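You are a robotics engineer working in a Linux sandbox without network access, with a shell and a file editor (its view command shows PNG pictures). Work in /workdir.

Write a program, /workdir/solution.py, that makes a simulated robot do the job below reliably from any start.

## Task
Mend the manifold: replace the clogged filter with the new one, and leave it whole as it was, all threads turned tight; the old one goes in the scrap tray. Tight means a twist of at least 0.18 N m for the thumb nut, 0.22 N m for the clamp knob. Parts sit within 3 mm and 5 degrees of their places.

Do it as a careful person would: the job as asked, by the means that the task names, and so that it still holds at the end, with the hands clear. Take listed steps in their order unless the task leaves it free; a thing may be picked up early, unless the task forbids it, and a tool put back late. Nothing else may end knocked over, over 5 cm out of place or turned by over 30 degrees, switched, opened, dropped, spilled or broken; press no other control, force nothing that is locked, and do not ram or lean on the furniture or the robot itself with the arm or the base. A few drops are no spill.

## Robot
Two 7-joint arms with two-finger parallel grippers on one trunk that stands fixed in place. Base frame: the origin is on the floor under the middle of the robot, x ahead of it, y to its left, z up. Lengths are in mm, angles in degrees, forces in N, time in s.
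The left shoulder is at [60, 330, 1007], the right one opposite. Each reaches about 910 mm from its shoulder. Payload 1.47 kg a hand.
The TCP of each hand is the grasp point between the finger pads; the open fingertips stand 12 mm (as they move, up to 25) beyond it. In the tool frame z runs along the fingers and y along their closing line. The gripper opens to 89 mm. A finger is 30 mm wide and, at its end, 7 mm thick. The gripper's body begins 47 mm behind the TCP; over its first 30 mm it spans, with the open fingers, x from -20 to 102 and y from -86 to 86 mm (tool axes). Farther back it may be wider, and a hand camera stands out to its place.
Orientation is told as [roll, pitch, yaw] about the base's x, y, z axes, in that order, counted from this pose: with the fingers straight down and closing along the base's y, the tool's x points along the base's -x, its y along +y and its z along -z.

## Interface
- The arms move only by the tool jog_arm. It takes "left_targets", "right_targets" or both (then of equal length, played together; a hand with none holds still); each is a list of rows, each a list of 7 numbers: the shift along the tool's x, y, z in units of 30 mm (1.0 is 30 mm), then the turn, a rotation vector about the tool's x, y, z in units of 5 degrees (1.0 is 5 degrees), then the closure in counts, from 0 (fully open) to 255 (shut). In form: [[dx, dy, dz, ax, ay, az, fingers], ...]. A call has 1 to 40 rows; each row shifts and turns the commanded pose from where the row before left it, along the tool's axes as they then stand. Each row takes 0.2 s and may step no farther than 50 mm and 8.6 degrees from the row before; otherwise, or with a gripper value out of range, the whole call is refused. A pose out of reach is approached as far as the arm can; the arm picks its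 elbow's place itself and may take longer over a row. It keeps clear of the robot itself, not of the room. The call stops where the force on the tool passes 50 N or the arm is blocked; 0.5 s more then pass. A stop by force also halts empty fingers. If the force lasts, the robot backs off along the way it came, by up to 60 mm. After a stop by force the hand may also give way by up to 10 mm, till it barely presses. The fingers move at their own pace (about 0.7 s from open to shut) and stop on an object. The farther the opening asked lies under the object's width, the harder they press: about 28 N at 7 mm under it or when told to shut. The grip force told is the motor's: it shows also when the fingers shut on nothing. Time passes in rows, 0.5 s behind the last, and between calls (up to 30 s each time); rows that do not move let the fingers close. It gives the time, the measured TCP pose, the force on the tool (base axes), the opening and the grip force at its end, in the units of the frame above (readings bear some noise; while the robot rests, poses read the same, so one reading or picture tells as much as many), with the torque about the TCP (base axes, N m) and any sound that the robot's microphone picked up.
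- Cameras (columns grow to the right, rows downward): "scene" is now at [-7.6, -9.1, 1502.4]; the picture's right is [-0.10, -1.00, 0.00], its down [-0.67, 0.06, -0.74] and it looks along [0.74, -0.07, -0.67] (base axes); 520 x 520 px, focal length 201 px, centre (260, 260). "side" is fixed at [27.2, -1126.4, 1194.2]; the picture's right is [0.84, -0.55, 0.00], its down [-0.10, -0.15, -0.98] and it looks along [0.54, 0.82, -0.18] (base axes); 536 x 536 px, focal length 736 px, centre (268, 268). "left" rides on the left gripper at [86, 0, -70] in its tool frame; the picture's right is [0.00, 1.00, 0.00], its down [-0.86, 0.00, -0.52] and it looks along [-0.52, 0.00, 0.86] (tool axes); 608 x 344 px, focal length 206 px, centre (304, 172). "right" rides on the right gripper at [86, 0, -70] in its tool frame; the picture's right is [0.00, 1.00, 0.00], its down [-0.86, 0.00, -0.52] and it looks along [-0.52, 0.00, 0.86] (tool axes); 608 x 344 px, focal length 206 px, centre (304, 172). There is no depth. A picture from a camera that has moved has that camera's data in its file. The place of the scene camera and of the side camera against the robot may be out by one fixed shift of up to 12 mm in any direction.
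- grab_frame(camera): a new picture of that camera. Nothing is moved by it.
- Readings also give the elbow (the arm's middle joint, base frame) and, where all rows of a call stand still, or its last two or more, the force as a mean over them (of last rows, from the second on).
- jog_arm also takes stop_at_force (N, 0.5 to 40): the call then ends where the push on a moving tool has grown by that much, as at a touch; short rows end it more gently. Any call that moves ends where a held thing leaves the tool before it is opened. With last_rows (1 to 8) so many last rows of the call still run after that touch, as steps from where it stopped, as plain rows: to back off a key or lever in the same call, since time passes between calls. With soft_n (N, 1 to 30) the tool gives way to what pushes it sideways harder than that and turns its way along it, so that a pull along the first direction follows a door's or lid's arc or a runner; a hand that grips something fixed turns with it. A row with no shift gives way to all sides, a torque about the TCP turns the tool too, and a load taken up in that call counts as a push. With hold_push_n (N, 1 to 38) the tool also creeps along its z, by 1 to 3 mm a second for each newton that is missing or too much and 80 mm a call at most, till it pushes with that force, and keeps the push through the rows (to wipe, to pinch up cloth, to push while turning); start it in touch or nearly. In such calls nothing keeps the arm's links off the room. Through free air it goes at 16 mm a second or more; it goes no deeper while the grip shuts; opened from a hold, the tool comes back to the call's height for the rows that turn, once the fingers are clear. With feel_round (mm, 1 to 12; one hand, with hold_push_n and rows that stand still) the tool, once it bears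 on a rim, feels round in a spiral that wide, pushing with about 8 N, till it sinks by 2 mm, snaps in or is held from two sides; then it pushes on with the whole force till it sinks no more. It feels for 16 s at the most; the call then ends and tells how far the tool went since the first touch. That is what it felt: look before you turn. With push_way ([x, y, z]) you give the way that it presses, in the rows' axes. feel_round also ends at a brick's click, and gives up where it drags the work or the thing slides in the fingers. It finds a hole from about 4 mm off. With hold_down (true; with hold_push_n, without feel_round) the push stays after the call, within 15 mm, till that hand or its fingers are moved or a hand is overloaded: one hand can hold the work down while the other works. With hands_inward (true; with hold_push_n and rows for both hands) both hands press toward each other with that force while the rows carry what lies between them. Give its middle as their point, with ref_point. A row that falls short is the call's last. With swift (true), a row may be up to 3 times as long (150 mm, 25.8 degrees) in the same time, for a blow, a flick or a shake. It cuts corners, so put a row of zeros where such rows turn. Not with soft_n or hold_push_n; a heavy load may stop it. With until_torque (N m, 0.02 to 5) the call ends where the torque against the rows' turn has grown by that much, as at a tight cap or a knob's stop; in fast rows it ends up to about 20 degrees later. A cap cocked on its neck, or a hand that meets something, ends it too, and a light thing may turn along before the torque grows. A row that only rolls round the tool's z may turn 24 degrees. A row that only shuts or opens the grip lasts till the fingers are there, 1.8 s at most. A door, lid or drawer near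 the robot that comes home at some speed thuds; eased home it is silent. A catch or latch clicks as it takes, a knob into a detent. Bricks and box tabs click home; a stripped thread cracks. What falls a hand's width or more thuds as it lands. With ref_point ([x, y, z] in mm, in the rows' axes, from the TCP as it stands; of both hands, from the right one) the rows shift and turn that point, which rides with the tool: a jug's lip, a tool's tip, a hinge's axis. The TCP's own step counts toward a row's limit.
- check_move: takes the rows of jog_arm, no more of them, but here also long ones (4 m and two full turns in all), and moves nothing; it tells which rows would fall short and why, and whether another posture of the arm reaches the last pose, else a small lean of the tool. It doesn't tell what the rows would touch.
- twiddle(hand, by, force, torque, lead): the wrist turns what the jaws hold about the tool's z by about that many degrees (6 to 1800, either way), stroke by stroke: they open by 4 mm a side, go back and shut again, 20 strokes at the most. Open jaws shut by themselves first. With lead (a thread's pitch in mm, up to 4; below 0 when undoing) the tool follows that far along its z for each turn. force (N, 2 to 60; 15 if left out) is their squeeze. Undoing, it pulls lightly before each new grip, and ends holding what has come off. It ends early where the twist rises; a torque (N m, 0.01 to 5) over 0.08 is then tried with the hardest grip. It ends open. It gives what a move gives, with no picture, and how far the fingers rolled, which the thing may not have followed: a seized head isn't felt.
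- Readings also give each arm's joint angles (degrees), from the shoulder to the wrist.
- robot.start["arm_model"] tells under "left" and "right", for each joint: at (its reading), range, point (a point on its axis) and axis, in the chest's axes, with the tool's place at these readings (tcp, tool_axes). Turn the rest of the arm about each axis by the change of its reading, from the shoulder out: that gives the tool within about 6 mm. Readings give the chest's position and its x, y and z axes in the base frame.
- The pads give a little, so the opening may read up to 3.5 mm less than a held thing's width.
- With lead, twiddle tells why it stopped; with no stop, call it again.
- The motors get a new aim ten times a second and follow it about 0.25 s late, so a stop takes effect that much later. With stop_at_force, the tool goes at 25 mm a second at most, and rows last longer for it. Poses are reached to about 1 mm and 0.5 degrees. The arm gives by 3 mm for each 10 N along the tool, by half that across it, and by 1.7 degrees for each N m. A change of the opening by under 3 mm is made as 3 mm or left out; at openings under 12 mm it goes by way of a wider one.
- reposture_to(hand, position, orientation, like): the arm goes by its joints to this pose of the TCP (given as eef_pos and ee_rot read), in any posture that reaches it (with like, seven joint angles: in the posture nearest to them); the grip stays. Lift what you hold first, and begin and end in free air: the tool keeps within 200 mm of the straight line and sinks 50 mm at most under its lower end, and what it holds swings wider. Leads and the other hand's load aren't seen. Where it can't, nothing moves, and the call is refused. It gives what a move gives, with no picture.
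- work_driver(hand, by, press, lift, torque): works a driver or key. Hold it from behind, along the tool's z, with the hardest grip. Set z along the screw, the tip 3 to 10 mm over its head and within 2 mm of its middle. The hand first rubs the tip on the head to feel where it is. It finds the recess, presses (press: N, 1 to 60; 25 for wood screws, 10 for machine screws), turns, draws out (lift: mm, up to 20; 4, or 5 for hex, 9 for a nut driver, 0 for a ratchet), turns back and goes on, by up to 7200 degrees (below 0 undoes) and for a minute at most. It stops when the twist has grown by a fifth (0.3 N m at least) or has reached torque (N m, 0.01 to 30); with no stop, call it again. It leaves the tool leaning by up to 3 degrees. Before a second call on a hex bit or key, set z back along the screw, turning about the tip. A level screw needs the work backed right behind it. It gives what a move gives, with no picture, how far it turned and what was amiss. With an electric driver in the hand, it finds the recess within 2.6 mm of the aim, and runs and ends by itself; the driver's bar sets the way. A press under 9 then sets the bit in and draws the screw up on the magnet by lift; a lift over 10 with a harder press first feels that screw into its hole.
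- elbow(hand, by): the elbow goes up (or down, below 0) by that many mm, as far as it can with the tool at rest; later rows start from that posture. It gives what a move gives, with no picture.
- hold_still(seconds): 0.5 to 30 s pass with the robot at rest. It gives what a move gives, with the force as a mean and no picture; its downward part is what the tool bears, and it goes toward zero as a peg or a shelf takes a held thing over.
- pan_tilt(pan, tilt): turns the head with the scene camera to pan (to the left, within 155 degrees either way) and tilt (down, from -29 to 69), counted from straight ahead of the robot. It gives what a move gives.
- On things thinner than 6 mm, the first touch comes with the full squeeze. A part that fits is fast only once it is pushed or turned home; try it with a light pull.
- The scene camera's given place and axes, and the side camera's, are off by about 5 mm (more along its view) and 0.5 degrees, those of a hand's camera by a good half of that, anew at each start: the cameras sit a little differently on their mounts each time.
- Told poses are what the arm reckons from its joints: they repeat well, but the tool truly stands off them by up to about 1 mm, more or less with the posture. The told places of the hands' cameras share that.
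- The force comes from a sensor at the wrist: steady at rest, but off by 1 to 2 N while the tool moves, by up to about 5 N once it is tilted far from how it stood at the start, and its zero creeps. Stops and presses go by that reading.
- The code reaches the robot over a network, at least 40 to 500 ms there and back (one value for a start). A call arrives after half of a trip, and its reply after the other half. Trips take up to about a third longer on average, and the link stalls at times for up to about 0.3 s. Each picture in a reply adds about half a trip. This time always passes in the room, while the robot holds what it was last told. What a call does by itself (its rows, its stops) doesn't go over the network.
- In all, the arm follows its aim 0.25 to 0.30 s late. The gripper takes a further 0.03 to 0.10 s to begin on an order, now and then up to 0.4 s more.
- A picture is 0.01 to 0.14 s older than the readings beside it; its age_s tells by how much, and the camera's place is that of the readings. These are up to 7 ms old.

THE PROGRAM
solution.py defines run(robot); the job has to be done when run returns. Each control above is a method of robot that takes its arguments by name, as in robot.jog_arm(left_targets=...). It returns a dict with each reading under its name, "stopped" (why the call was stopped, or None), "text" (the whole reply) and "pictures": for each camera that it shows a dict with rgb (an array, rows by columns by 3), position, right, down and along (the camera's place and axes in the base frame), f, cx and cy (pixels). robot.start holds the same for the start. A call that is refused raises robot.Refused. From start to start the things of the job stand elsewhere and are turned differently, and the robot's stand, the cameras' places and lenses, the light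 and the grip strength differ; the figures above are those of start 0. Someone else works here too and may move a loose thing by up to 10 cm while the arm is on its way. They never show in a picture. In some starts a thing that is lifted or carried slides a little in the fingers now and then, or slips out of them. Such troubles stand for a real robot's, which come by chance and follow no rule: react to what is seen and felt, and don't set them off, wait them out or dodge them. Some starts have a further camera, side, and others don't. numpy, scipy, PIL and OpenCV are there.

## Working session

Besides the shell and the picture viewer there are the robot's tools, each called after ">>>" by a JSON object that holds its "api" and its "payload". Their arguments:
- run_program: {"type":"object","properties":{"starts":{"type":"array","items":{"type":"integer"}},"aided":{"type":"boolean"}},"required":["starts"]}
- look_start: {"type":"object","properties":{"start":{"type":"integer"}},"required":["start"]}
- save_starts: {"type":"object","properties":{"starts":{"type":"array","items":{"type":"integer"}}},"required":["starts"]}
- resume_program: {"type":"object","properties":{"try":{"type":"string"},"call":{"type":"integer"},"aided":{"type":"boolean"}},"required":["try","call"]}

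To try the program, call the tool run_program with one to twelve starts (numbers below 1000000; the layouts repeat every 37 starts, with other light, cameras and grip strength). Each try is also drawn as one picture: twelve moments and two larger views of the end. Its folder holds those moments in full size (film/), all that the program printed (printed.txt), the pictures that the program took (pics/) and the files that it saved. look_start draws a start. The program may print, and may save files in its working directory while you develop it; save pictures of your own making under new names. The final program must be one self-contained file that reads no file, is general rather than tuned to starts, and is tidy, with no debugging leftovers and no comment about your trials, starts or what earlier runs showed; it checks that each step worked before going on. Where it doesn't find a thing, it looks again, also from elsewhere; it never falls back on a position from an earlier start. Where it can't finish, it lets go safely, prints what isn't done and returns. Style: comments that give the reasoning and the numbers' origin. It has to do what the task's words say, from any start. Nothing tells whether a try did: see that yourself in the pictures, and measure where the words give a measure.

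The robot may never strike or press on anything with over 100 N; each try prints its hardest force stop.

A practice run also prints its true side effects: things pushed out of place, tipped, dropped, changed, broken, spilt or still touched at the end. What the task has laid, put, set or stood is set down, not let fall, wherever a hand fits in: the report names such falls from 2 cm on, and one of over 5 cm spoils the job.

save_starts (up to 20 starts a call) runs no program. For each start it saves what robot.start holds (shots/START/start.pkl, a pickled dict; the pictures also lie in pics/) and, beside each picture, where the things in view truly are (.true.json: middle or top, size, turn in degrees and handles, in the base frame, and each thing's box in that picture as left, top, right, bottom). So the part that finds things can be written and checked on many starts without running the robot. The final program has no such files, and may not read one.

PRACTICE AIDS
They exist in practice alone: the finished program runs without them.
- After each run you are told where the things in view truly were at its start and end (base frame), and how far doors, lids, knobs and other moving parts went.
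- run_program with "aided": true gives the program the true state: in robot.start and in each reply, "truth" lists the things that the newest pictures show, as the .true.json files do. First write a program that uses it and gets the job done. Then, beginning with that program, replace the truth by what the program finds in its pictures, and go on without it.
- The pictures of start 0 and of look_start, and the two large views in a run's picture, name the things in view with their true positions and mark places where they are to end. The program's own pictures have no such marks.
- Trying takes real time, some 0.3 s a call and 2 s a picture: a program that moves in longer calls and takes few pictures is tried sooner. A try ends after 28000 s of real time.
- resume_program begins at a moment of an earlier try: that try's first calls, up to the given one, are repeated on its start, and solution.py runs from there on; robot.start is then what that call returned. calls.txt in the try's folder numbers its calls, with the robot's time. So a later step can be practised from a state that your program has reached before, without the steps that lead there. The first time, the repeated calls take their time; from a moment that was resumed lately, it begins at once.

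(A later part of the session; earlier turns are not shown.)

>>> {"api": "run_program", "payload": {"starts": [0,5,10,14,17,19,21,34], "aided": true}}

```text
start 0: the program ran to its end; ended at 53 s after 32 calls; force stops 0; side effects: none; picture: runs/011_start0/film.png
truly, at the start (base frame, mm): bowl seal middle [690.0, -100.0, 782.0], turned -90.0 degrees; new filter middle [576.0, -181.0, 770.0], turned -146.0 degrees; filter bowl middle [690.0, -100.0, 831.0], turned -90.0 degrees; fiber washer middle [690.0, -100.0, 880.0], turned -90.0 degrees; clamp knob middle [690.0, -100.0, 894.0], turned -90.0 degrees; scrap top [745.0, 180.0, 744.0], turned -55.0 degrees
truly, at the end (base frame, mm): bowl seal middle [690.0, -100.0, 782.0], turned -90.0 degrees; new filter middle [576.0, -181.0, 770.0], turned -146.0 degrees; filter bowl middle [690.0, -100.0, 831.0], turned -90.0 degrees; fiber washer middle [690.0, -100.0, 880.0], turned -90.0 degrees; clamp knob middle [690.0, -100.0, 894.0], turned -90.0 degrees; scrap top [745.0, 180.0, 744.0], turned -55.0 degrees; leaflet middle [988.0, -203.0, 873.0], turned -86.0 degrees; scrap tray middle [745.0, 180.0, 755.0], turned -55.0 degrees
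3.3 left [ 500.  280. 1100.] 90 0 err [0.1 1.1 0.2] [-0.1 -0.1  0.1] [28.6, -7.2, -20.5, 102.5, -2.5, 84.2, -81.5] None
6.8 left [ 690.  260. 1070.] 180 31 err [-0.2 -0.1 -0.2] [-0.2  0.1  0.2] [29.3, 9.0, -23.6, 102.1, 0.2, 38.9, 7.0] None
10.3 right [ 500. -280. 1100.] -90 0 err [-0.2  0.1 -0.2] [-0.   0.1 -0. ] [62.0, -10.8, -49.8, 102.2, -8.3, 84.9, -76.5] None
13.8 right [ 690. -260. 1070.] -180 31 err [0.1 0.  0. ] [-0.   0.1  0.1] [62.7, 16.1, -61.6, 101.5, 17.4, 40.4, -4.3] None
16.2 left [ 450.  400. 1050.] 180 0 err [-0.7 -0.1  0.6] [-0.2 -0.   0.2] [25.8, -19.3, -30.7, 119.7, -9.8, 77.3, -1.1] None
18.1 right [ 690. -100. 1000.] -160 25 err [-0.3  0.7 -0.5] [-0.1 -0.3  0.1] [57.0, 27.5, -45.1, 92.6, 28.0, 44.1, -16.9] None
19.6 right [ 690. -100.  940.] -160 15 err [-0.5 -0.1  0.6] [0.2 0.1 0.1] [51.9, 37.0, -43.2, 84.4, 31.1, 54.7, -17.4] None
21.1 right [ 690. -100.  935.] -160 0 err [-0.4 -0.1 -0.2] [-0.1 -0.  -0.2] [39.9, 50.1, -39.1, 56.6, 29.2, 81.7, -12.2] None
25.6 right [ 690. -100.  935.] -280 0 err [0.1 0.4 0.1] [-0.2 -0.1 -0.2] [45.3, 55.2, -53.8, 55.2, 41.3, 85.8, 103.7] None
28.5 right [ 690. -100.  935.] -220 0 err [-0.5  0.3  0.1] [ 0.  -0.1  0. ] [42.7, 52.0, -45.8, 56.4, 34.7, 83.2, 45.7] None
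32.8 right [ 690. -100.  935.] -100 0 err [ 0.3 -0.1 -0.3] [ 0.   0.  -0.1] [34.9, 47.7, -28.5, 56.8, 21.0, 79.9, -69.0] None
35.5 right [ 690. -100.  935.] -40 0 err [ 0.  -0.2 -0.2] [ 0.  -0.1  0. ] [30.4, 45.8, -19.1, 57.6, 13.9, 78.4, -126.2] None
37.0 right [ 652.4 -113.7  980. ] -40 0 err [-0.3  0.1  0.1] [ 0.  -0.1 -0.1] [33.3, 34.1, -20.1, 69.6, 11.3, 78.1, -125.9] None
41.3 right [ 652.4 -113.7  980. ] -160 0 err [ 0.1  0.  -0.1] [-0.1 -0.   0. ] [45.5, 38.7, -40.6, 68.7, 24.2, 80.8, -12.5] None
45.8 right [ 652.4 -113.7  980. ] -280 0 err [-0.   0.1 -0.3] [-0.2 -0.1 -0.2] [54.2, 46.2, -59.6, 67.4, 38.5, 85.8, 101.3] None
50.2 right [ 690. -100.  935.] -160 0 err [-0.6  0.1  0.3] [-0.1  0.1 -0.1] [38.9, 49.7, -37.1, 56.3, 27.6, 81.6, -11.5] None
51.5 right [ 690. -100.  915.] -160 0 err [-0.2  0.   0.9] [-0.1  0.1 -0.2] [39.5, 50.0, -36.7, 59.2, 27.7, 78.7, -11.9] None
53.0 right [ 690. -100.  960.] -160 10 err [-0.4  0.   0.7] [-0.1 -0.   0. ] [48.1, 39.7, -42.4, 74.3, 28.9, 66.1, -14.9] None

start 5: the program ran to its end; ended at 55 s after 32 calls; force stops 0; side effects: none; picture: runs/011_start5/film.png
truly, at the start (base frame, mm): bowl seal middle [640.0, 50.0, 782.0], turned -90.0 degrees; new filter middle [715.0, -45.0, 770.0], turned -71.0 degrees; filter bowl middle [640.0, 50.0, 831.0], turned -90.0 degrees; fiber washer middle [640.0, 50.0, 880.0], turned -90.0 degrees; clamp knob middle [640.0, 50.0, 894.0], turned -90.0 degrees; scrap top [661.0, 418.0, 744.0], turned -74.0 degrees
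truly, at the end (base frame, mm): bowl seal middle [640.0, 50.0, 782.0], turned -90.0 degrees; new filter middle [715.0, -45.0, 770.0], turned -71.0 degrees; filter bowl middle [640.0, 50.0, 831.0], turned -90.0 degrees; fiber washer middle [640.0, 50.0, 880.0], turned -90.0 degrees; clamp knob middle [640.0, 50.0, 894.0], turned -90.0 degrees; scrap top [661.0, 418.0, 744.0], turned -74.0 degrees; leaflet middle [884.0, -18.0, 873.0], turned -79.0 degrees; scrap tray middle [661.0, 418.0, 755.0], turned -74.0 degrees
3.3 left [ 500.  280. 1100.] 90 0 err [0.6 0.2 0.2] [-0.   0.2  0.2] [22.5, -6.7, -14.9, 102.1, -1.7, 84.5, -81.9] None
6.8 left [ 690.  260. 1070.] 180 31 err [-0.7 -0.7  0.6] [-0.2  0.  -0.3] [23.8, 8.5, -17.7, 102.2, -1.2, 38.8, 7.6] None
10.5 right [ 500. -280. 1100.] -90 0 err [0.1 0.4 0.4] [-0.   0.2  0.2] [31.6, -7.0, -23.2, 102.0, -2.7, 84.7, -81.4] None
14.2 right [ 690. -260. 1070.] -180 31 err [0.1 0.5 0.5] [-0.   0.2  0. ] [31.9, 9.3, -26.4, 101.8, 0.9, 39.2, 6.3] None
16.9 right [ 450. -400. 1050.] -180 0 err [0.1 0.4 0.7] [0.1 0.1 0.1] [28.2, -19.6, -32.6, 119.4, -10.6, 77.5, -0.6] None
19.2 left [ 640.   50. 1000.] 154 25 err [-0.6 -0.7  0.6] [0.  0.1 0.1] [30.9, 15.7, -5.6, 100.7, 2.4, 38.8, -1.4] None
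20.9 left [640.  50. 940.] 154 15 err [-0.4 -0.4  0. ] [-0.1  0.   0. ] [32.3, 24.4, -7.7, 94.0, 4.5, 46.8, -2.7] None
22.5 left [640.  50. 935.] 154 0 err [-0.1 -0.1  0.5] [-0.1 -0.2 -0. ] [30.5, 36.9, -7.2, 70.6, 4.6, 72.6, -2.4] None
26.9 left [640.  50. 935.] 274 0 err [-0.3  0.1  0.2] [ 0.1 -0.1  0.1] [42.6, 39.3, -26.0, 70.2, 16.6, 74.1, 111.5] None
29.8 left [640.  50. 935.] 214 0 err [-0.2 -0.3  0.4] [ 0.2 -0.1 -0.1] [37.1, 38.0, -17.2, 70.2, 10.8, 73.3, 54.3] None
34.4 left [640.  50. 935.] 94 0 err [-0.1  0.   0.2] [ 0.2 -0.1  0.1] [22.9, 37.0, 4.5, 70.4, -3.1, 72.8, -58.3] None
37.2 left [640.  50. 935.] 34 0 err [-0.2  0.1  0.2] [ 0.2  0.2 -0. ] [17.5, 37.7, 12.8, 69.9, -8.3, 73.5, -115.7] None
38.8 left [604.   67.4 980. ] 34 0 err [-0.3 -0.5  0.5] [0.2 0.1 0.1] [15.6, 27.2, 13.9, 79.0, -6.7, 74.8, -115.9] None
43.5 left [604.   67.4 980. ] 154 0 err [ 0.  -0.6  0. ] [-0.1  0.2  0.1] [27.7, 26.5, -2.6, 79.3, 1.4, 74.3, -0.7] None
47.9 left [604.   67.4 980. ] 274 0 err [-0.6  0.   0.1] [0.1 0.1 0.2] [42.2, 28.0, -22.3, 79.2, 10.6, 75.0, 113.9] None
52.3 left [640.  50. 935.] 154 0 err [-0.2 -0.2 -0.3] [-0.   0.2 -0.1] [26.3, 37.2, -0.9, 70.0, 0.7, 73.1, -0.5] None
53.7 left [640.  50. 915.] 154 0 err [-0.1  0.3  0.1] [-0.   0.2 -0. ] [26.2, 37.6, -0.8, 72.5, 0.7, 70.1, -0.4] None
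55.3 left [640.  50. 960.] 154 10 err [-0.5 -0.1  0. ] [-0.  -0.1 -0. ] [26.4, 26.7, -0.8, 85.1, 0.4, 58.0, -0.3] None

start 10: the program ran to its end; ended at 60 s after 32 calls; force stops 0; side effects: none; picture: runs/011_start10/film.png
truly, at the start (base frame, mm): bowl seal middle [690.0, -50.0, 782.0], turned -90.0 degrees; new filter middle [772.0, -372.0, 770.0], turned -169.0 degrees; filter bowl middle [690.0, -50.0, 831.0], turned -90.0 degrees; fiber washer middle [690.0, -50.0, 880.0], turned -90.0 degrees; clamp knob middle [690.0, -50.0, 894.0], turned -90.0 degrees; scrap top [734.0, 286.0, 744.0], turned -116.0 degrees
truly, at the end (base frame, mm): bowl seal middle [690.0, -50.0, 782.0], turned -90.0 degrees; new filter middle [772.0, -372.0, 770.0], turned -169.0 degrees; filter bowl middle [690.0, -50.0, 831.0], turned -90.0 degrees; fiber washer middle [690.0, -50.0, 880.0], turned -90.0 degrees; clamp knob middle [690.0, -50.0, 894.0], turned -90.0 degrees; scrap top [734.0, 286.0, 744.0], turned -116.0 degrees; leaflet middle [1067.0, -3.0, 873.0], turned -83.0 degrees; scrap tray middle [734.0, 286.0, 755.0], turned -116.0 degrees
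3.4 left [ 500.  280. 1100.] 90 0 err [-0.2  1.  -1.1] [-0.2  0.1  0.2] [19.4, -6.8, -12.1, 102.6, -1.2, 84.2, -82.3] None
7.0 left [ 690.  260. 1070.] 180 31 err [-0.6 -0.1 -0.2] [-0.3 -0.1 -0.2] [21.0, 8.4, -14.8, 102.4, -2.0, 38.5, 8.2] None
11.0 right [ 500. -280. 1100.] -90 0 err [-0.1  0.2  0.4] [-0.2  0.1 -0.3] [77.1, -15.5, -60.9, 101.8, -13.7, 86.2, -71.7] None
14.6 right [ 690. -260. 1070.] -180 31 err [0.3 0.3 0.1] [-0.2  0.2  0.2] [72.9, 27.3, -78.1, 100.0, 35.4, 45.6, -15.4] None
17.7 left [ 450.  400. 1050.] 180 0 err [-0.5  0.3 -0.3] [ 0.   0.  -0.1] [16.1, -17.8, -22.7, 120.0, -6.9, 76.6, -4.0] None
19.9 right [ 690.  -50. 1000.] -156 25 err [-0.2  0.6 -0.6] [0.1 0.  0.1] [65.5, 37.3, -56.5, 85.5, 41.5, 50.9, -22.9] None
21.8 right [690. -50. 940.] -156 15 err [-0.4 -0.4 -0.2] [ 0.1 -0.1 -0. ] [58.9, 45.6, -53.4, 77.3, 42.3, 60.6, -21.5] None
23.8 right [690. -50. 935.] -156 0 err [-0.7  0.1 -0.1] [ 0.2  0.1 -0.1] [41.3, 58.9, -47.1, 43.0, 39.1, 88.9, -12.6] None
28.6 right [690. -50. 935.] -276 0 err [-0.7  0.2 -0.3] [ 0.   0.  -0.2] [43.7, 62.3, -58.0, 41.8, 48.6, 92.0, 105.5] None
31.8 right [690. -50. 935.] -216 0 err [-0.8  0.6  0. ] [-0.1  0.1 -0.1] [42.5, 61.0, -53.2, 41.6, 44.4, 91.0, 46.4] None
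36.5 right [690. -50. 935.] -96 0 err [-0.8  0.2  0.1] [-0.1 -0.1 -0.2] [38.9, 56.7, -38.4, 43.5, 31.2, 86.9, -70.2] None
39.9 right [690. -50. 935.] -36 0 err [-0.7  0.6  0.2] [0.  0.  0.1] [36.6, 55.6, -31.9, 43.2, 25.9, 86.1, -128.8] None
42.1 right [653.4 -66.2 980. ] -36 0 err [-0.7  0.  -0.2] [-0.1  0.1 -0.1] [44.5, 43.0, -37.1, 60.0, 24.4, 84.0, -131.1] None
46.9 right [653.4 -66.2 980. ] -156 0 err [-0.1 -0.2  0.4] [ 0.   0.  -0.1] [51.6, 48.8, -54.5, 58.8, 37.8, 88.2, -16.5] None
51.6 right [653.4 -66.2 980. ] -276 0 err [-0.2 -0.2  0.5] [-0.1 -0.1 -0.1] [55.9, 55.3, -69.3, 58.0, 50.2, 93.1, 99.3] None
56.4 right [690. -50. 935.] -156 0 err [-0.4  0.4  0.6] [-0.2 -0.1  0.2] [41.9, 60.2, -50.6, 41.8, 42.0, 90.2, -13.2] None
58.1 right [690. -50. 915.] -156 0 err [-0.3 -0.1  0.2] [-0.1  0.1  0.1] [43.9, 60.1, -50.5, 46.6, 41.9, 86.8, -14.3] None
60.1 right [690. -50. 960.] -156 10 err [-0.3 -0.1  0.4] [ 0.1 -0.2  0.1] [55.5, 50.1, -56.9, 65.8, 43.7, 73.6, -19.6] None

start 14: the program ran to its end; ended at 52 s after 32 calls; force stops 0; side effects: none; picture: runs/011_start14/film.png
truly, at the start (base frame, mm): bowl seal middle [640.0, 50.0, 782.0], turned -90.0 degrees; new filter middle [575.0, -94.0, 770.0], turned 122.0 degrees; filter bowl middle [640.0, 50.0, 831.0], turned -90.0 degrees; clamp knob middle [640.0, 50.0, 894.0], turned -90.0 degrees; scrap top [798.0, 374.0, 744.0], turned -71.0 degrees
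truly, at the end (base frame, mm): bowl seal middle [640.0, 50.0, 782.0], turned -90.0 degrees; new filter middle [575.0, -94.0, 770.0], turned 122.0 degrees; filter bowl middle [640.0, 50.0, 831.0], turned -90.0 degrees; fiber washer middle [640.0, 50.0, 880.0], turned -90.0 degrees; clamp knob middle [640.0, 50.0, 894.0], turned -90.0 degrees; scrap top [798.0, 374.0, 744.0], turned -71.0 degrees; leaflet middle [884.0, 45.0, 873.0], turned -93.0 degrees; scrap tray middle [798.0, 374.0, 755.0], turned -71.0 degrees
3.2 left [ 500.  280. 1100.] 90 0 err [0.7 0.5 0. ] [-0.2 -0.1  0.2] [42.6, -8.1, -33.3, 102.4, -4.3, 84.2, -79.8] None
6.7 left [ 690.  260. 1070.] 180 31 err [ 0.5 -0.4  0.1] [-0.3  0.  -0.3] [45.8, 11.0, -41.7, 101.8, 6.6, 39.2, 2.5] None
10.1 right [ 500. -280. 1100.] -90 0 err [ 0.2 -0.1  0. ] [0.1 0.1 0.2] [37.7, -7.4, -28.8, 102.2, -3.4, 84.5, -80.8] None
13.5 right [ 690. -260. 1070.] -180 31 err [-0.4  0.4  0. ] [ 0.  -0.1  0.2] [37.5, 9.6, -32.4, 102.3, 2.6, 38.7, 5.0] None
15.9 right [ 450. -400. 1050.] -180 0 err [-0.6  0.   0.5] [-0.2 -0.1 -0.1] [34.4, -21.3, -37.4, 119.6, -13.2, 77.8, 1.9] None
18.1 left [ 640.   50. 1000.] 154 25 err [ 0.3 -0.4  0. ] [-0.1  0.2  0.2] [49.6, 17.5, -26.7, 100.3, 12.4, 39.5, -7.8] None
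19.5 left [640.  50. 940.] 154 15 err [-0.1 -0.3 -0.2] [-0.  -0.  -0.2] [48.2, 26.8, -27.1, 93.5, 16.1, 48.2, -10.0] None
20.9 left [640.  50. 935.] 154 0 err [-0.2  0.  -0.1] [ 0.2 -0.1 -0.2] [42.1, 39.2, -25.2, 70.2, 16.1, 74.0, -8.5] None
25.2 left [640.  50. 935.] 274 0 err [0.1 0.5 0.5] [ 0.2  0.1 -0. ] [52.6, 44.7, -44.3, 68.7, 30.0, 78.0, 105.1] None
27.8 left [640.  50. 935.] 214 0 err [ 0.  -0.4  0.1] [ 0.1 -0.  -0.2] [47.9, 41.6, -35.1, 69.5, 23.1, 75.7, 48.1] None
32.2 left [640.  50. 935.] 94 0 err [ 0.  -0.2  0.4] [ 0.1  0.  -0. ] [34.9, 37.6, -13.9, 70.2, 8.7, 73.2, -64.6] None
34.8 left [640.  50. 935.] 34 0 err [-0.2  0.1 -0.1] [ 0.  0. -0.] [28.6, 36.9, -4.3, 70.6, 2.7, 72.6, -121.5] None
36.1 left [604.   67.4 980. ] 34 0 err [-0.1  0.   0.5] [-0.1 -0.1 -0. ] [28.9, 26.3, -4.1, 79.6, 1.9, 74.1, -121.1] None
40.5 left [604.   67.4 980. ] 154 0 err [ 0.4 -0.1  0.2] [-0.1  0.2  0.1] [42.1, 28.2, -22.2, 78.9, 10.8, 75.1, -6.3] None
44.7 left [604.   67.4 980. ] 274 0 err [ 0.4 -0.1 -0.1] [0.  0.  0.2] [56.8, 33.1, -44.0, 78.4, 22.9, 77.5, 107.0] None
48.9 left [640.  50. 935.] 154 0 err [0.5 0.  0.6] [ 0.2 -0.1 -0. ] [39.5, 38.7, -21.2, 69.9, 13.4, 73.9, -7.0] None
50.1 left [640.  50. 915.] 154 0 err [-0.1 -0.1  0.9] [ 0.2 -0.1 -0. ] [39.7, 39.1, -20.9, 72.4, 13.6, 71.0, -7.1] None
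51.5 left [640.  50. 960.] 154 10 err [-0.2  0.3  0.3] [-0.1  0.   0.1] [42.6, 28.4, -21.9, 84.6, 12.4, 59.1, -7.2] None

start 17: the program ran to its end; ended at 55 s after 32 calls; force stops 0; side effects: none; picture: runs/011_start17/film.png
truly, at the start (base frame, mm): bowl seal middle [690.0, 50.0, 782.0], turned -90.0 degrees; new filter middle [685.0, -110.0, 770.0], turned 48.0 degrees; filter bowl middle [690.0, 50.0, 831.0], turned -90.0 degrees; fiber washer middle [690.0, 50.0, 880.0], turned -90.0 degrees; clamp knob middle [690.0, 50.0, 894.0], turned -90.0 degrees; scrap top [726.0, 390.0, 744.0], turned -89.0 degrees
truly, at the end (base frame, mm): bowl seal middle [690.0, 50.0, 782.0], turned -90.0 degrees; new filter middle [685.0, -110.0, 770.0], turned 48.0 degrees; filter bowl middle [690.0, 50.0, 831.0], turned -90.0 degrees; fiber washer middle [690.0, 50.0, 880.0], turned -90.0 degrees; clamp knob middle [690.0, 50.0, 894.0], turned -90.0 degrees; scrap top [726.0, 390.0, 744.0], turned -89.0 degrees; leaflet middle [1039.0, 90.0, 873.0], turned -77.0 degrees; scrap tray middle [726.0, 390.0, 755.0], turned -89.0 degrees
3.3 left [ 500.  280. 1100.] 90 0 err [-0.2  0.2  0.7] [-0.1  0.   0. ] [31.8, -7.4, -23.4, 102.4, -2.9, 84.3, -81.1] None
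6.9 left [ 690.  260. 1070.] 180 31 err [-0.2 -0.5  0.3] [ 0.2 -0.1 -0.1] [32.3, 9.1, -26.7, 102.2, 0.6, 38.7, 6.5] None
10.6 right [ 500. -280. 1100.] -90 0 err [-0.3  0.1  0.2] [0.1 0.  0.1] [28.4, -7.2, -20.2, 102.5, -2.4, 84.2, -81.5] None
14.1 right [ 690. -260. 1070.] -180 31 err [-0.4  0.1 -0.5] [0.  0.  0.1] [29.1, 8.9, -23.4, 102.3, 0.0, 38.7, 6.8] None
16.8 right [ 450. -400. 1050.] -180 0 err [-0.7 -0.4  0. ] [ 0.1 -0.2 -0.3] [25.0, -19.4, -30.1, 120.0, -9.7, 76.9, -1.2] None
18.9 left [ 690.   50. 1000.] 156 25 err [-0.7 -0.4  0.4] [ 0.  -0.1  0. ] [37.8, 25.5, -16.9, 87.8, 10.4, 42.9, -6.0] None
20.6 left [690.  50. 940.] 156 15 err [0.  0.  0.6] [-0.1 -0.2  0.1] [35.2, 34.5, -15.5, 79.3, 11.1, 52.3, -6.0] None
22.2 left [690.  50. 935.] 156 0 err [-0.3  0.   0. ] [0.1 0.1 0.2] [29.7, 53.1, -13.8, 43.9, 10.9, 84.0, -3.7] None
26.7 left [690.  50. 935.] 276 0 err [0.  0.1 0.6] [ 0.  -0.1 -0. ] [35.5, 54.7, -28.7, 43.9, 23.1, 85.3, 112.0] None
29.5 left [690.  50. 935.] 216 0 err [ 0.1 -0.1  0.4] [0.  0.  0.1] [33.5, 54.2, -23.6, 43.5, 19.0, 85.0, 53.5] None
34.0 left [690.  50. 935.] 96 0 err [-0.3  0.2  0.9] [ 0.  -0.1  0.1] [25.7, 52.1, -4.1, 44.7, 3.2, 83.2, -61.1] None
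37.0 left [690.  50. 935.] 36 0 err [ 0.1 -0.4  0.3] [-0.  -0.1  0.1] [21.6, 52.4, 5.7, 44.3, -4.6, 83.4, -118.2] None
38.7 left [653.4  66.2 980. ] 36 0 err [0.3 0.3 0.4] [-0.  -0.1  0.2] [22.2, 38.2, 3.0, 60.9, -1.9, 80.8, -119.0] None
43.1 left [653.4  66.2 980. ] 156 0 err [-0.  -0.1  0.5] [ 0.1 -0.   0.1] [32.3, 39.1, -14.3, 60.4, 8.9, 81.5, -4.1] None
47.6 left [653.4  66.2 980. ] 276 0 err [ 0.1 -0.1  0.8] [ 0.  -0.2 -0.1] [43.2, 42.2, -34.3, 60.2, 22.3, 83.3, 109.6] None
52.0 left [690.  50. 935.] 156 0 err [-0.1  0.   0.9] [ 0.2  0.  -0.1] [28.7, 53.1, -11.4, 43.4, 8.9, 84.2, -3.2] None
53.5 left [690.  50. 915.] 156 0 err [0.2 0.5 0.3] [ 0.2  0.  -0. ] [30.5, 52.7, -14.6, 47.9, 11.5, 80.6, -4.4] None
55.1 left [690.  50. 960.] 156 10 err [-0.3  0.2  0.4] [ 0.  -0.1 -0. ] [33.9, 38.5, -15.7, 67.7, 10.9, 64.9, -5.3] None

start 19: the program ran to its end; ended at 52 s after 32 calls; force stops 0; side effects: none; picture: runs/011_start19/film.png
truly, at the start (base frame, mm): bowl seal middle [690.0, -150.0, 782.0], turned -90.0 degrees; new filter middle [873.0, -347.0, 770.0], turned -64.0 degrees; filter bowl middle [690.0, -150.0, 831.0], turned -90.0 degrees; fiber washer middle [690.0, -150.0, 880.0], turned -90.0 degrees; clamp knob middle [690.0, -150.0, 894.0], turned -90.0 degrees; scrap top [639.0, 157.0, 744.0], turned -106.0 degrees
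truly, at the end (base frame, mm): bowl seal middle [690.0, -150.0, 782.0], turned -90.0 degrees; new filter middle [873.0, -347.0, 770.0], turned -64.0 degrees; filter bowl middle [690.0, -150.0, 831.0], turned -90.0 degrees; fiber washer middle [690.0, -150.0, 880.0], turned -90.0 degrees; clamp knob middle [690.0, -150.0, 894.0], turned -90.0 degrees; scrap top [639.0, 157.0, 744.0], turned -106.0 degrees; leaflet middle [977.0, -91.0, 873.0], turned -96.0 degrees; scrap tray middle [639.0, 157.0, 755.0], turned -106.0 degrees
3.3 left [ 500.  280. 1100.] 90 0 err [0.8 0.7 0.8] [-0.1  0.   0. ] [21.7, -6.7, -14.2, 102.1, -1.5, 84.4, -82.3] None
6.8 left [ 690.  260. 1070.] 180 31 err [ 0.  -0.6  0.4] [-0.  -0.2 -0.2] [23.3, 8.6, -17.1, 102.2, -1.7, 38.6, 7.9] None
10.4 right [ 500. -280. 1100.] -90 0 err [ 0.1 -0.4 -0.4] [ 0.1 -0.2 -0. ] [47.6, -8.8, -37.5, 102.6, -5.3, 84.2, -79.0] None
14.1 right [ 690. -260. 1070.] -180 31 err [-0.4  0.3 -0.1] [ 0.1 -0.3 -0. ] [51.1, 11.6, -47.4, 102.4, 8.2, 38.7, 1.8] None
16.6 left [ 450.  400. 1050.] 180 0 err [ 0.  -0.6  0.6] [-0.1 -0.1 -0.2] [18.6, -18.1, -24.7, 119.7, -7.5, 76.7, -3.5] None
18.1 right [ 690. -150. 1000.] -164 25 err [-0.4  0.4 -0.2] [-0.   0.1 -0.1] [46.8, 21.4, -35.6, 97.2, 18.7, 41.2, -11.4] None
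19.6 right [ 690. -150.  940.] -164 15 err [-0.2  0.3 -0.4] [ 0.1 -0.2  0.1] [43.4, 30.7, -34.6, 90.2, 22.7, 50.2, -13.6] None
21.0 right [ 690. -150.  935.] -164 0 err [ 0.1  0.7 -0.4] [-0.1 -0.   0.1] [34.8, 43.7, -31.8, 64.7, 21.8, 77.1, -10.5] None
25.3 right [ 690. -150.  935.] -284 0 err [-0.3  0.8 -0.5] [ 0.2  0.3 -0. ] [42.9, 49.3, -49.1, 63.6, 35.6, 81.4, 103.8] None
28.1 right [ 690. -150.  935.] -224 0 err [ 0.3  0.8 -0.3] [0.1 0.1 0.1] [39.0, 46.2, -40.4, 64.1, 28.5, 78.9, 46.6] None
32.4 right [ 690. -150.  935.] -104 0 err [ 0.3  0.5 -0.1] [-0.  -0.2  0.1] [29.1, 41.6, -21.8, 65.3, 14.7, 75.5, -67.2] None
35.3 right [ 690. -150.  935.] -44 0 err [-0.4  0.4 -0.9] [ 0.  -0.1  0.2] [22.0, 40.0, -9.8, 66.0, 6.5, 74.4, -123.3] None
36.8 right [ 651.5 -161.   980. ] -44 0 err [-0.4 -0.1  0.3] [ 0.  -0.3  0.1] [25.2, 29.2, -12.8, 75.9, 6.4, 75.3, -123.6] None
41.0 right [ 651.5 -161.   980. ] -164 0 err [-0.  -0.   0.4] [ 0.  -0.1  0.2] [37.5, 32.1, -31.0, 75.1, 16.4, 77.0, -9.3] None
45.3 right [ 651.5 -161.   980. ] -284 0 err [-0.1  0.3 -0.5] [ 0.2 -0.   0.2] [49.9, 38.7, -52.0, 74.4, 30.2, 80.7, 103.4] None
49.6 right [ 690. -150.  935.] -164 0 err [0.3 0.3 0.3] [-0.   0.1 -0. ] [32.3, 42.9, -27.5, 64.6, 18.9, 76.7, -9.0] None
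50.9 right [ 690. -150.  915.] -164 0 err [-0.5  0.2 -0.6] [-0.   0.1 -0.1] [32.7, 43.2, -27.2, 67.5, 19.0, 73.6, -9.3] None
52.3 right [ 690. -150.  960.] -164 10 err [ 0.   0.4 -0.7] [ 0.  -0.1 -0. ] [38.8, 32.8, -31.3, 80.6, 19.2, 61.4, -10.5] None

start 21: the program ran to its end; ended at 49 s after 32 calls; force stops 0; side effects: none; picture: runs/011_start21/film.png
truly, at the start (base frame, mm): bowl seal middle [640.0, -150.0, 782.0], turned -90.0 degrees; new filter middle [649.0, -503.0, 770.0], turned -178.0 degrees; filter bowl middle [640.0, -150.0, 831.0], turned -90.0 degrees; fiber washer middle [640.0, -150.0, 880.0], turned -90.0 degrees; clamp knob middle [640.0, -150.0, 894.0], turned -90.0 degrees; scrap top [637.0, 176.0, 744.0], turned -74.0 degrees
truly, at the end (base frame, mm): bowl seal middle [640.0, -150.0, 782.0], turned -90.0 degrees; new filter middle [649.0, -503.0, 770.0], turned -178.0 degrees; filter bowl middle [640.0, -150.0, 831.0], turned -90.0 degrees; fiber washer middle [640.0, -150.0, 880.0], turned -90.0 degrees; clamp knob middle [640.0, -150.0, 894.0], turned -90.0 degrees; scrap top [637.0, 176.0, 744.0], turned -74.0 degrees; leaflet middle [916.0, -278.0, 873.0], turned -80.0 degrees; scrap tray middle [637.0, 176.0, 755.0], turned -74.0 degrees
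3.2 left [ 500.  280. 1100.] 90 0 err [ 0.4  0.5 -1. ] [ 0.2  0.1 -0.1] [14.4, -6.6, -7.3, 102.4, -1.0, 84.2, -82.8] None
6.6 left [ 690.  260. 1070.] 180 31 err [ 0.2 -0.1  0. ] [ 0.2  0.1 -0.2] [16.9, 8.5, -10.2, 101.9, -3.5, 39.1, 9.0] None
9.9 right [ 500. -280. 1100.] -90 0 err [-0.1  0.   0.5] [-0.1  0.1 -0.2] [61.5, -10.6, -49.4, 102.1, -8.1, 85.0, -76.5] None
13.3 right [ 690. -260. 1070.] -180 31 err [0.6 0.6 0.6] [0.2 0.1 0. ] [63.0, 16.5, -62.1, 101.2, 17.9, 40.8, -4.4] None
15.6 left [ 450.  400. 1050.] 180 0 err [-0.5 -0.1  0.1] [-0.2 -0.1  0.2] [8.6, -17.0, -16.4, 119.9, -4.7, 76.4, -5.8] None
17.2 right [ 640. -150. 1000.] -163 25 err [0.  0.2 0.1] [-0.1  0.2 -0.1] [66.7, 14.3, -53.0, 109.2, 18.4, 38.2, -12.2] None
18.4 right [ 640. -150.  940.] -163 15 err [ 0.1  0.6 -0.3] [ 0.  -0.  -0.1] [59.9, 24.9, -49.0, 103.1, 26.0, 47.2, -16.6] None
19.7 right [ 640. -150.  935.] -163 0 err [-0.3  0.3  0.5] [-0.1  0.1 -0.2] [49.8, 35.9, -45.0, 82.8, 25.7, 72.0, -14.7] None
23.8 right [ 640. -150.  935.] -283 0 err [0.  0.1 0. ] [ 0.1 -0.2  0.2] [60.6, 46.1, -65.3, 82.0, 42.1, 78.2, 96.4] None
26.3 right [ 640. -150.  935.] -223 0 err [-0.4  0.4  0.2] [-0.   0.1 -0. ] [55.7, 40.4, -55.1, 82.3, 33.5, 74.8, 41.0] None
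30.4 right [ 640. -150.  935.] -103 0 err [0.1 0.3 0.4] [-0.1 -0.1 -0.1] [42.4, 32.2, -33.7, 83.5, 18.2, 69.7, -70.6] None
32.8 right [ 640. -150.  935.] -43 0 err [-0.5  0.3  0.5] [-0.1 -0.1 -0. ] [36.8, 30.3, -25.7, 84.0, 13.4, 68.7, -127.8] None
34.1 right [ 601.8 -161.9  980. ] -43 0 err [-0.1  0.2  0.6] [ 0.  0. -0.] [39.3, 20.2, -26.6, 90.9, 9.4, 71.1, -126.1] None
38.2 right [ 601.8 -161.9  980. ] -163 0 err [0.3 0.4 0.8] [ 0.1 -0.1  0.1] [53.2, 24.0, -44.5, 90.6, 17.6, 72.4, -11.5] None
42.2 right [ 601.8 -161.9  980. ] -283 0 err [-0.2  0.2  0.8] [0.  0.  0.1] [66.5, 33.5, -65.4, 89.5, 31.0, 77.1, 100.3] None
46.3 right [ 640. -150.  935.] -163 0 err [-0.2  0.7  0.7] [-0.2  0.2 -0.1] [45.9, 33.9, -38.9, 83.0, 21.6, 70.9, -12.4] None
47.4 right [ 640. -150.  915.] -163 0 err [ 0.3 -0.2  0.5] [-0.2  0.2 -0.2] [45.7, 34.7, -38.2, 85.0, 22.2, 68.2, -12.9] None
48.6 right [ 640. -150.  960.] -163 10 err [0.  0.5 0.4] [0.3 0.1 0. ] [51.0, 24.3, -40.6, 95.2, 19.5, 57.1, -12.2] None

start 34: the program ran to its end; ended at 51 s after 32 calls; force stops 0; side effects: none; picture: runs/011_start34/film.png
truly, at the start (base frame, mm): bowl seal middle [640.0, -50.0, 782.0], turned -90.0 degrees; new filter middle [529.0, -70.0, 770.0], turned 29.0 degrees; filter bowl middle [640.0, -50.0, 831.0], turned -90.0 degrees; fiber washer middle [640.0, -50.0, 880.0], turned -90.0 degrees; clamp knob middle [640.0, -50.0, 894.0], turned -90.0 degrees; scrap top [819.0, 249.0, 744.0], turned -128.0 degrees
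truly, at the end (base frame, mm): bowl seal middle [640.0, -50.0, 782.0], turned -90.0 degrees; new filter middle [529.0, -70.0, 770.0], turned 29.0 degrees; filter bowl middle [640.0, -50.0, 831.0], turned -90.0 degrees; fiber washer middle [640.0, -50.0, 880.0], turned -90.0 degrees; clamp knob middle [640.0, -50.0, 894.0], turned -90.0 degrees; scrap top [819.0, 249.0, 744.0], turned -128.0 degrees; leaflet middle [918.0, -133.0, 873.0], turned -91.0 degrees; scrap tray middle [819.0, 249.0, 755.0], turned -128.0 degrees
3.2 left [ 500.  280. 1100.] 90 0 err [0.3 0.7 0.2] [0.1 0.1 0.1] [46.1, -8.2, -36.3, 102.1, -5.0, 84.7, -79.4] None
6.6 left [ 690.  260. 1070.] 180 31 err [ 0.3  0.4 -0.1] [-0.1 -0.1  0.1] [49.9, 11.7, -46.3, 102.0, 8.0, 39.1, 1.9] None
10.0 right [ 500. -280. 1100.] -90 0 err [ 0.4 -0.1 -0.6] [-0.   0.3 -0. ] [40.3, -7.5, -31.2, 102.1, -3.8, 84.7, -80.3] None
13.4 right [ 690. -260. 1070.] -180 31 err [-0.6  0.  -0.1] [ 0.  -0.2  0.1] [44.4, 10.4, -39.9, 102.4, 5.1, 38.6, 3.5] None
15.8 left [ 450.  400. 1050.] 180 0 err [ 0.3 -0.1  0.3] [-0.2 -0.   0.1] [43.6, -24.0, -44.5, 119.1, -16.8, 79.0, 5.1] None
17.8 right [ 640.  -50. 1000.] -154 25 err [-0.8  0.6 -1. ] [-0.  -0.1  0.2] [48.3, 17.0, -25.1, 101.1, 11.4, 38.7, -7.5] None
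19.2 right [640. -50. 940.] -154 15 err [-0.3 -0.1 -0.5] [ 0.  -0.2  0.1] [47.0, 26.3, -25.5, 93.9, 15.1, 47.6, -9.3] None
20.7 right [640. -50. 935.] -154 0 err [-0.5 -0.1 -1.3] [-0.2  0.1  0. ] [41.1, 39.0, -23.7, 70.1, 15.2, 74.0, -7.8] None
24.9 right [640. -50. 935.] -274 0 err [-0.3 -0.2 -0.6] [0.1 0.1 0.1] [52.0, 43.9, -42.9, 69.4, 29.1, 77.2, 105.3] None
27.4 right [640. -50. 935.] -214 0 err [-0.3 -0.6 -0.8] [-0.2  0.2 -0.2] [46.9, 41.2, -33.5, 69.6, 21.9, 75.5, 49.0] None
31.8 right [640. -50. 935.] -94 0 err [-0.3  0.  -1.1] [-0.3  0.2  0.1] [33.7, 37.7, -12.1, 69.9, 7.5, 73.4, -64.0] None
34.4 right [640. -50. 935.] -34 0 err [-0.2  0.3 -0.7] [-0.1 -0.   0.3] [27.8, 37.0, -2.9, 70.4, 1.7, 72.7, -121.1] None
35.7 right [604.  -67.4 980. ] -34 0 err [-0.8 -0.4 -0.6] [-0.1 -0.1  0.2] [27.9, 26.3, -2.7, 79.7, 1.1, 74.0, -120.8] None
40.1 right [604.  -67.4 980. ] -154 0 err [-0.4 -0.7 -0.7] [ 0.   0.1 -0.1] [41.0, 27.7, -20.7, 79.4, 9.9, 74.7, -5.8] None
44.2 right [604.  -67.4 980. ] -274 0 err [-0.1 -0.  -1.3] [-0.1  0.   0.1] [54.3, 31.7, -39.7, 79.0, 20.1, 76.5, 108.3] None
48.4 right [640. -50. 935.] -154 0 err [-0.1  0.  -0.8] [-0.1  0.   0. ] [36.7, 38.0, -16.8, 70.2, 10.6, 73.4, -5.5] None
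49.8 right [640. -50. 915.] -154 0 err [-0.7 -0.8 -0.8] [-0.2  0.1 -0.1] [38.3, 38.8, -18.8, 72.7, 12.3, 70.6, -6.4] None
51.1 right [640. -50. 960.] -154 10 err [-0.6 -0.3 -0.5] [ 0.2  0.3 -0.1] [40.8, 28.2, -19.6, 84.6, 11.3, 59.1, -6.5] None
```

```bash
cd /workdir; ls -l --time-style=full-iso runs/ | tail -9; cat runs/*_start10/printed.txt runs/*_start17/printed.txt
```

```text
drwxr-xr-x 4 agent agent 4096 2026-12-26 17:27:00.744373708 +0000 010_start0
drwxr-xr-x 4 agent agent 4096 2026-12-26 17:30:37.080384051 +0000 011_start0
drwxr-xr-x 4 agent agent 4096 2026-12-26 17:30:27.752383605 +0000 011_start10
drwxr-xr-x 4 agent agent 4096 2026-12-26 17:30:36.912384043 +0000 011_start14
drwxr-xr-x 4 agent agent 4096 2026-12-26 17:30:37.692384080 +0000 011_start17
drwxr-xr-x 4 agent agent 4096 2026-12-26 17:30:25.760383510 +0000 011_start19
drwxr-xr-x 4 agent agent 4096 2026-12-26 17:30:35.572383979 +0000 011_start21
drwxr-xr-x 4 agent agent 4096 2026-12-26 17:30:25.448383495 +0000 011_start34
drwxr-xr-x 4 agent agent 4096 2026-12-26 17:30:26.700383554 +0000 011_start5
3.4 left [ 500.  280. 1100.] 90 0 err [-0.2  1.  -1.1] [-0.2  0.1  0.2] [19.4, -6.8, -12.1, 102.6, -1.2, 84.2, -82.3] None
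7.0 left [ 690.  260. 1070.] 180 31 err [-0.6 -0.1 -0.2] [-0.3 -0.1 -0.2] [21.0, 8.4, -14.8, 102.4, -2.0, 38.5, 8.2] None
11.0 right [ 500. -280. 1100.] -90 0 err [-0.1  0.2  0.4] [-0.2  0.1 -0.3] [77.1, -15.5, -60.9, 101.8, -13.7, 86.2, -71.7] None
14.6 right [ 690. -260. 1070.] -180 31 err [0.3 0.3 0.1] [-0.2  0.2  0.2] [72.9, 27.3, -78.1, 100.0, 35.4, 45.6, -15.4] None
17.7 left [ 450.  400. 1050.] 180 0 err [-0.5  0.3 -0.3] [ 0.   0.  -0.1] [16.1, -17.8, -22.7, 120.0, -6.9, 76.6, -4.0] None
19.9 right [ 690.  -50. 1000.] -156 25 err [-0.2  0.6 -0.6] [0.1 0.  0.1] [65.5, 37.3, -56.5, 85.5, 41.5, 50.9, -22.9] None
21.8 right [690. -50. 940.] -156 15 err [-0.4 -0.4 -0.2] [ 0.1 -0.1 -0. ] [58.9, 45.6, -53.4, 77.3, 42.3, 60.6, -21.5] None
23.8 right [690. -50. 935.] -156 0 err [-0.7  0.1 -0.1] [ 0.2  0.1 -0.1] [41.3, 58.9, -47.1, 43.0, 39.1, 88.9, -12.6] None
28.6 right [690. -50. 935.] -276 0 err [-0.7  0.2 -0.3] [ 0.   0.  -0.2] [43.7, 62.3, -58.0, 41.8, 48.6, 92.0, 105.5] None
31.8 right [690. -50. 935.] -216 0 err [-0.8  0.6  0. ] [-0.1  0.1 -0.1] [42.5, 61.0, -53.2, 41.6, 44.4, 91.0, 46.4] None
36.5 right [690. -50. 935.] -96 0 err [-0.8  0.2  0.1] [-0.1 -0.1 -0.2] [38.9, 56.7, -38.4, 43.5, 31.2, 86.9, -70.2] None
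39.9 right [690. -50. 935.] -36 0 err [-0.7  0.6  0.2] [0.  0.  0.1] [36.6, 55.6, -31.9, 43.2, 25.9, 86.1, -128.8] None
42.1 right [653.4 -66.2 980. ] -36 0 err [-0.7  0.  -0.2] [-0.1  0.1 -0.1] [44.5, 43.0, -37.1, 60.0, 24.4, 84.0, -131.1] None
46.9 right [653.4 -66.2 980. ] -156 0 err [-0.1 -0.2  0.4] [ 0.   0.  -0.1] [51.6, 48.8, -54.5, 58.8, 37.8, 88.2, -16.5] None
51.6 right [653.4 -66.2 980. ] -276 0 err [-0.2 -0.2  0.5] [-0.1 -0.1 -0.1] [55.9, 55.3, -69.3, 58.0, 50.2, 93.1, 99.3] None
56.4 right [690. -50. 935.] -156 0 err [-0.4  0.4  0.6] [-0.2 -0.1  0.2] [41.9, 60.2, -50.6, 41.8, 42.0, 90.2, -13.2] None
58.1 right [690. -50. 915.] -156 0 err [-0.3 -0.1  0.2] [-0.1  0.1  0.1] [43.9, 60.1, -50.5, 46.6, 41.9, 86.8, -14.3] None
60.1 right [690. -50. 960.] -156 10 err [-0.3 -0.1  0.4] [ 0.1 -0.2  0.1] [55.5, 50.1, -56.9, 65.8, 43.7, 73.6, -19.6] None
3.3 left [ 500.  280. 1100.] 90 0 err [-0.2  0.2  0.7] [-0.1  0.   0. ] [31.8, -7.4, -23.4, 102.4, -2.9, 84.3, -81.1] None
6.9 left [ 690.  260. 1070.] 180 31 err [-0.2 -0.5  0.3] [ 0.2 -0.1 -0.1] [32.3, 9.1, -26.7, 102.2, 0.6, 38.7, 6.5] None
10.6 right [ 500. -280. 1100.] -90 0 err [-0.3  0.1  0.2] [0.1 0.  0.1] [28.4, -7.2, -20.2, 102.5, -2.4, 84.2, -81.5] None
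14.1 right [ 690. -260. 1070.] -180 31 err [-0.4  0.1 -0.5] [0.  0.  0.1] [29.1, 8.9, -23.4, 102.3, 0.0, 38.7, 6.8] None
16.8 right [ 450. -400. 1050.] -180 0 err [-0.7 -0.4  0. ] [ 0.1 -0.2 -0.3] [25.0, -19.4, -30.1, 120.0, -9.7, 76.9, -1.2] None
18.9 left [ 690.   50. 1000.] 156 25 err [-0.7 -0.4  0.4] [ 0.  -0.1  0. ] [37.8, 25.5, -16.9, 87.8, 10.4, 42.9, -6.0] None
20.6 left [690.  50. 940.] 156 15 err [0.  0.  0.6] [-0.1 -0.2  0.1] [35.2, 34.5, -15.5, 79.3, 11.1, 52.3, -6.0] None
22.2 left [690.  50. 935.] 156 0 err [-0.3  0.   0. ] [0.1 0.1 0.2] [29.7, 53.1, -13.8, 43.9, 10.9, 84.0, -3.7] None
26.7 left [690.  50. 935.] 276 0 err [0.  0.1 0.6] [ 0.  -0.1 -0. ] [35.5, 54.7, -28.7, 43.9, 23.1, 85.3, 112.0] None
29.5 left [690.  50. 935.] 216 0 err [ 0.1 -0.1  0.4] [0.  0.  0.1] [33.5, 54.2, -23.6, 43.5, 19.0, 85.0, 53.5] None
34.0 left [690.  50. 935.] 96 0 err [-0.3  0.2  0.9] [ 0.  -0.1  0.1] [25.7, 52.1, -4.1, 44.7, 3.2, 83.2, -61.1] None
37.0 left [690.  50. 935.] 36 0 err [ 0.1 -0.4  0.3] [-0.  -0.1  0.1] [21.6, 52.4, 5.7, 44.3, -4.6, 83.4, -118.2] None
38.7 left [653.4  66.2 980. ] 36 0 err [0.3 0.3 0.4] [-0.  -0.1  0.2] [22.2, 38.2, 3.0, 60.9, -1.9, 80.8, -119.0] None
43.1 left [653.4  66.2 980. ] 156 0 err [-0.  -0.1  0.5] [ 0.1 -0.   0.1] [32.3, 39.1, -14.3, 60.4, 8.9, 81.5, -4.1] None
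47.6 left [653.4  66.2 980. ] 276 0 err [ 0.1 -0.1  0.8] [ 0.  -0.2 -0.1] [43.2, 42.2, -34.3, 60.2, 22.3, 83.3, 109.6] None
52.0 left [690.  50. 935.] 156 0 err [-0.1  0.   0.9] [ 0.2  0.  -0.1] [28.7, 53.1, -11.4, 43.4, 8.9, 84.2, -3.2] None
53.5 left [690.  50. 915.] 156 0 err [0.2 0.5 0.3] [ 0.2  0.  -0. ] [30.5, 52.7, -14.6, 47.9, 11.5, 80.6, -4.4] None
55.1 left [690.  50. 960.] 156 10 err [-0.3  0.2  0.4] [ 0.  -0.1 -0. ] [33.9, 38.5, -15.7, 67.7, 10.9, 64.9, -5.3] None
```

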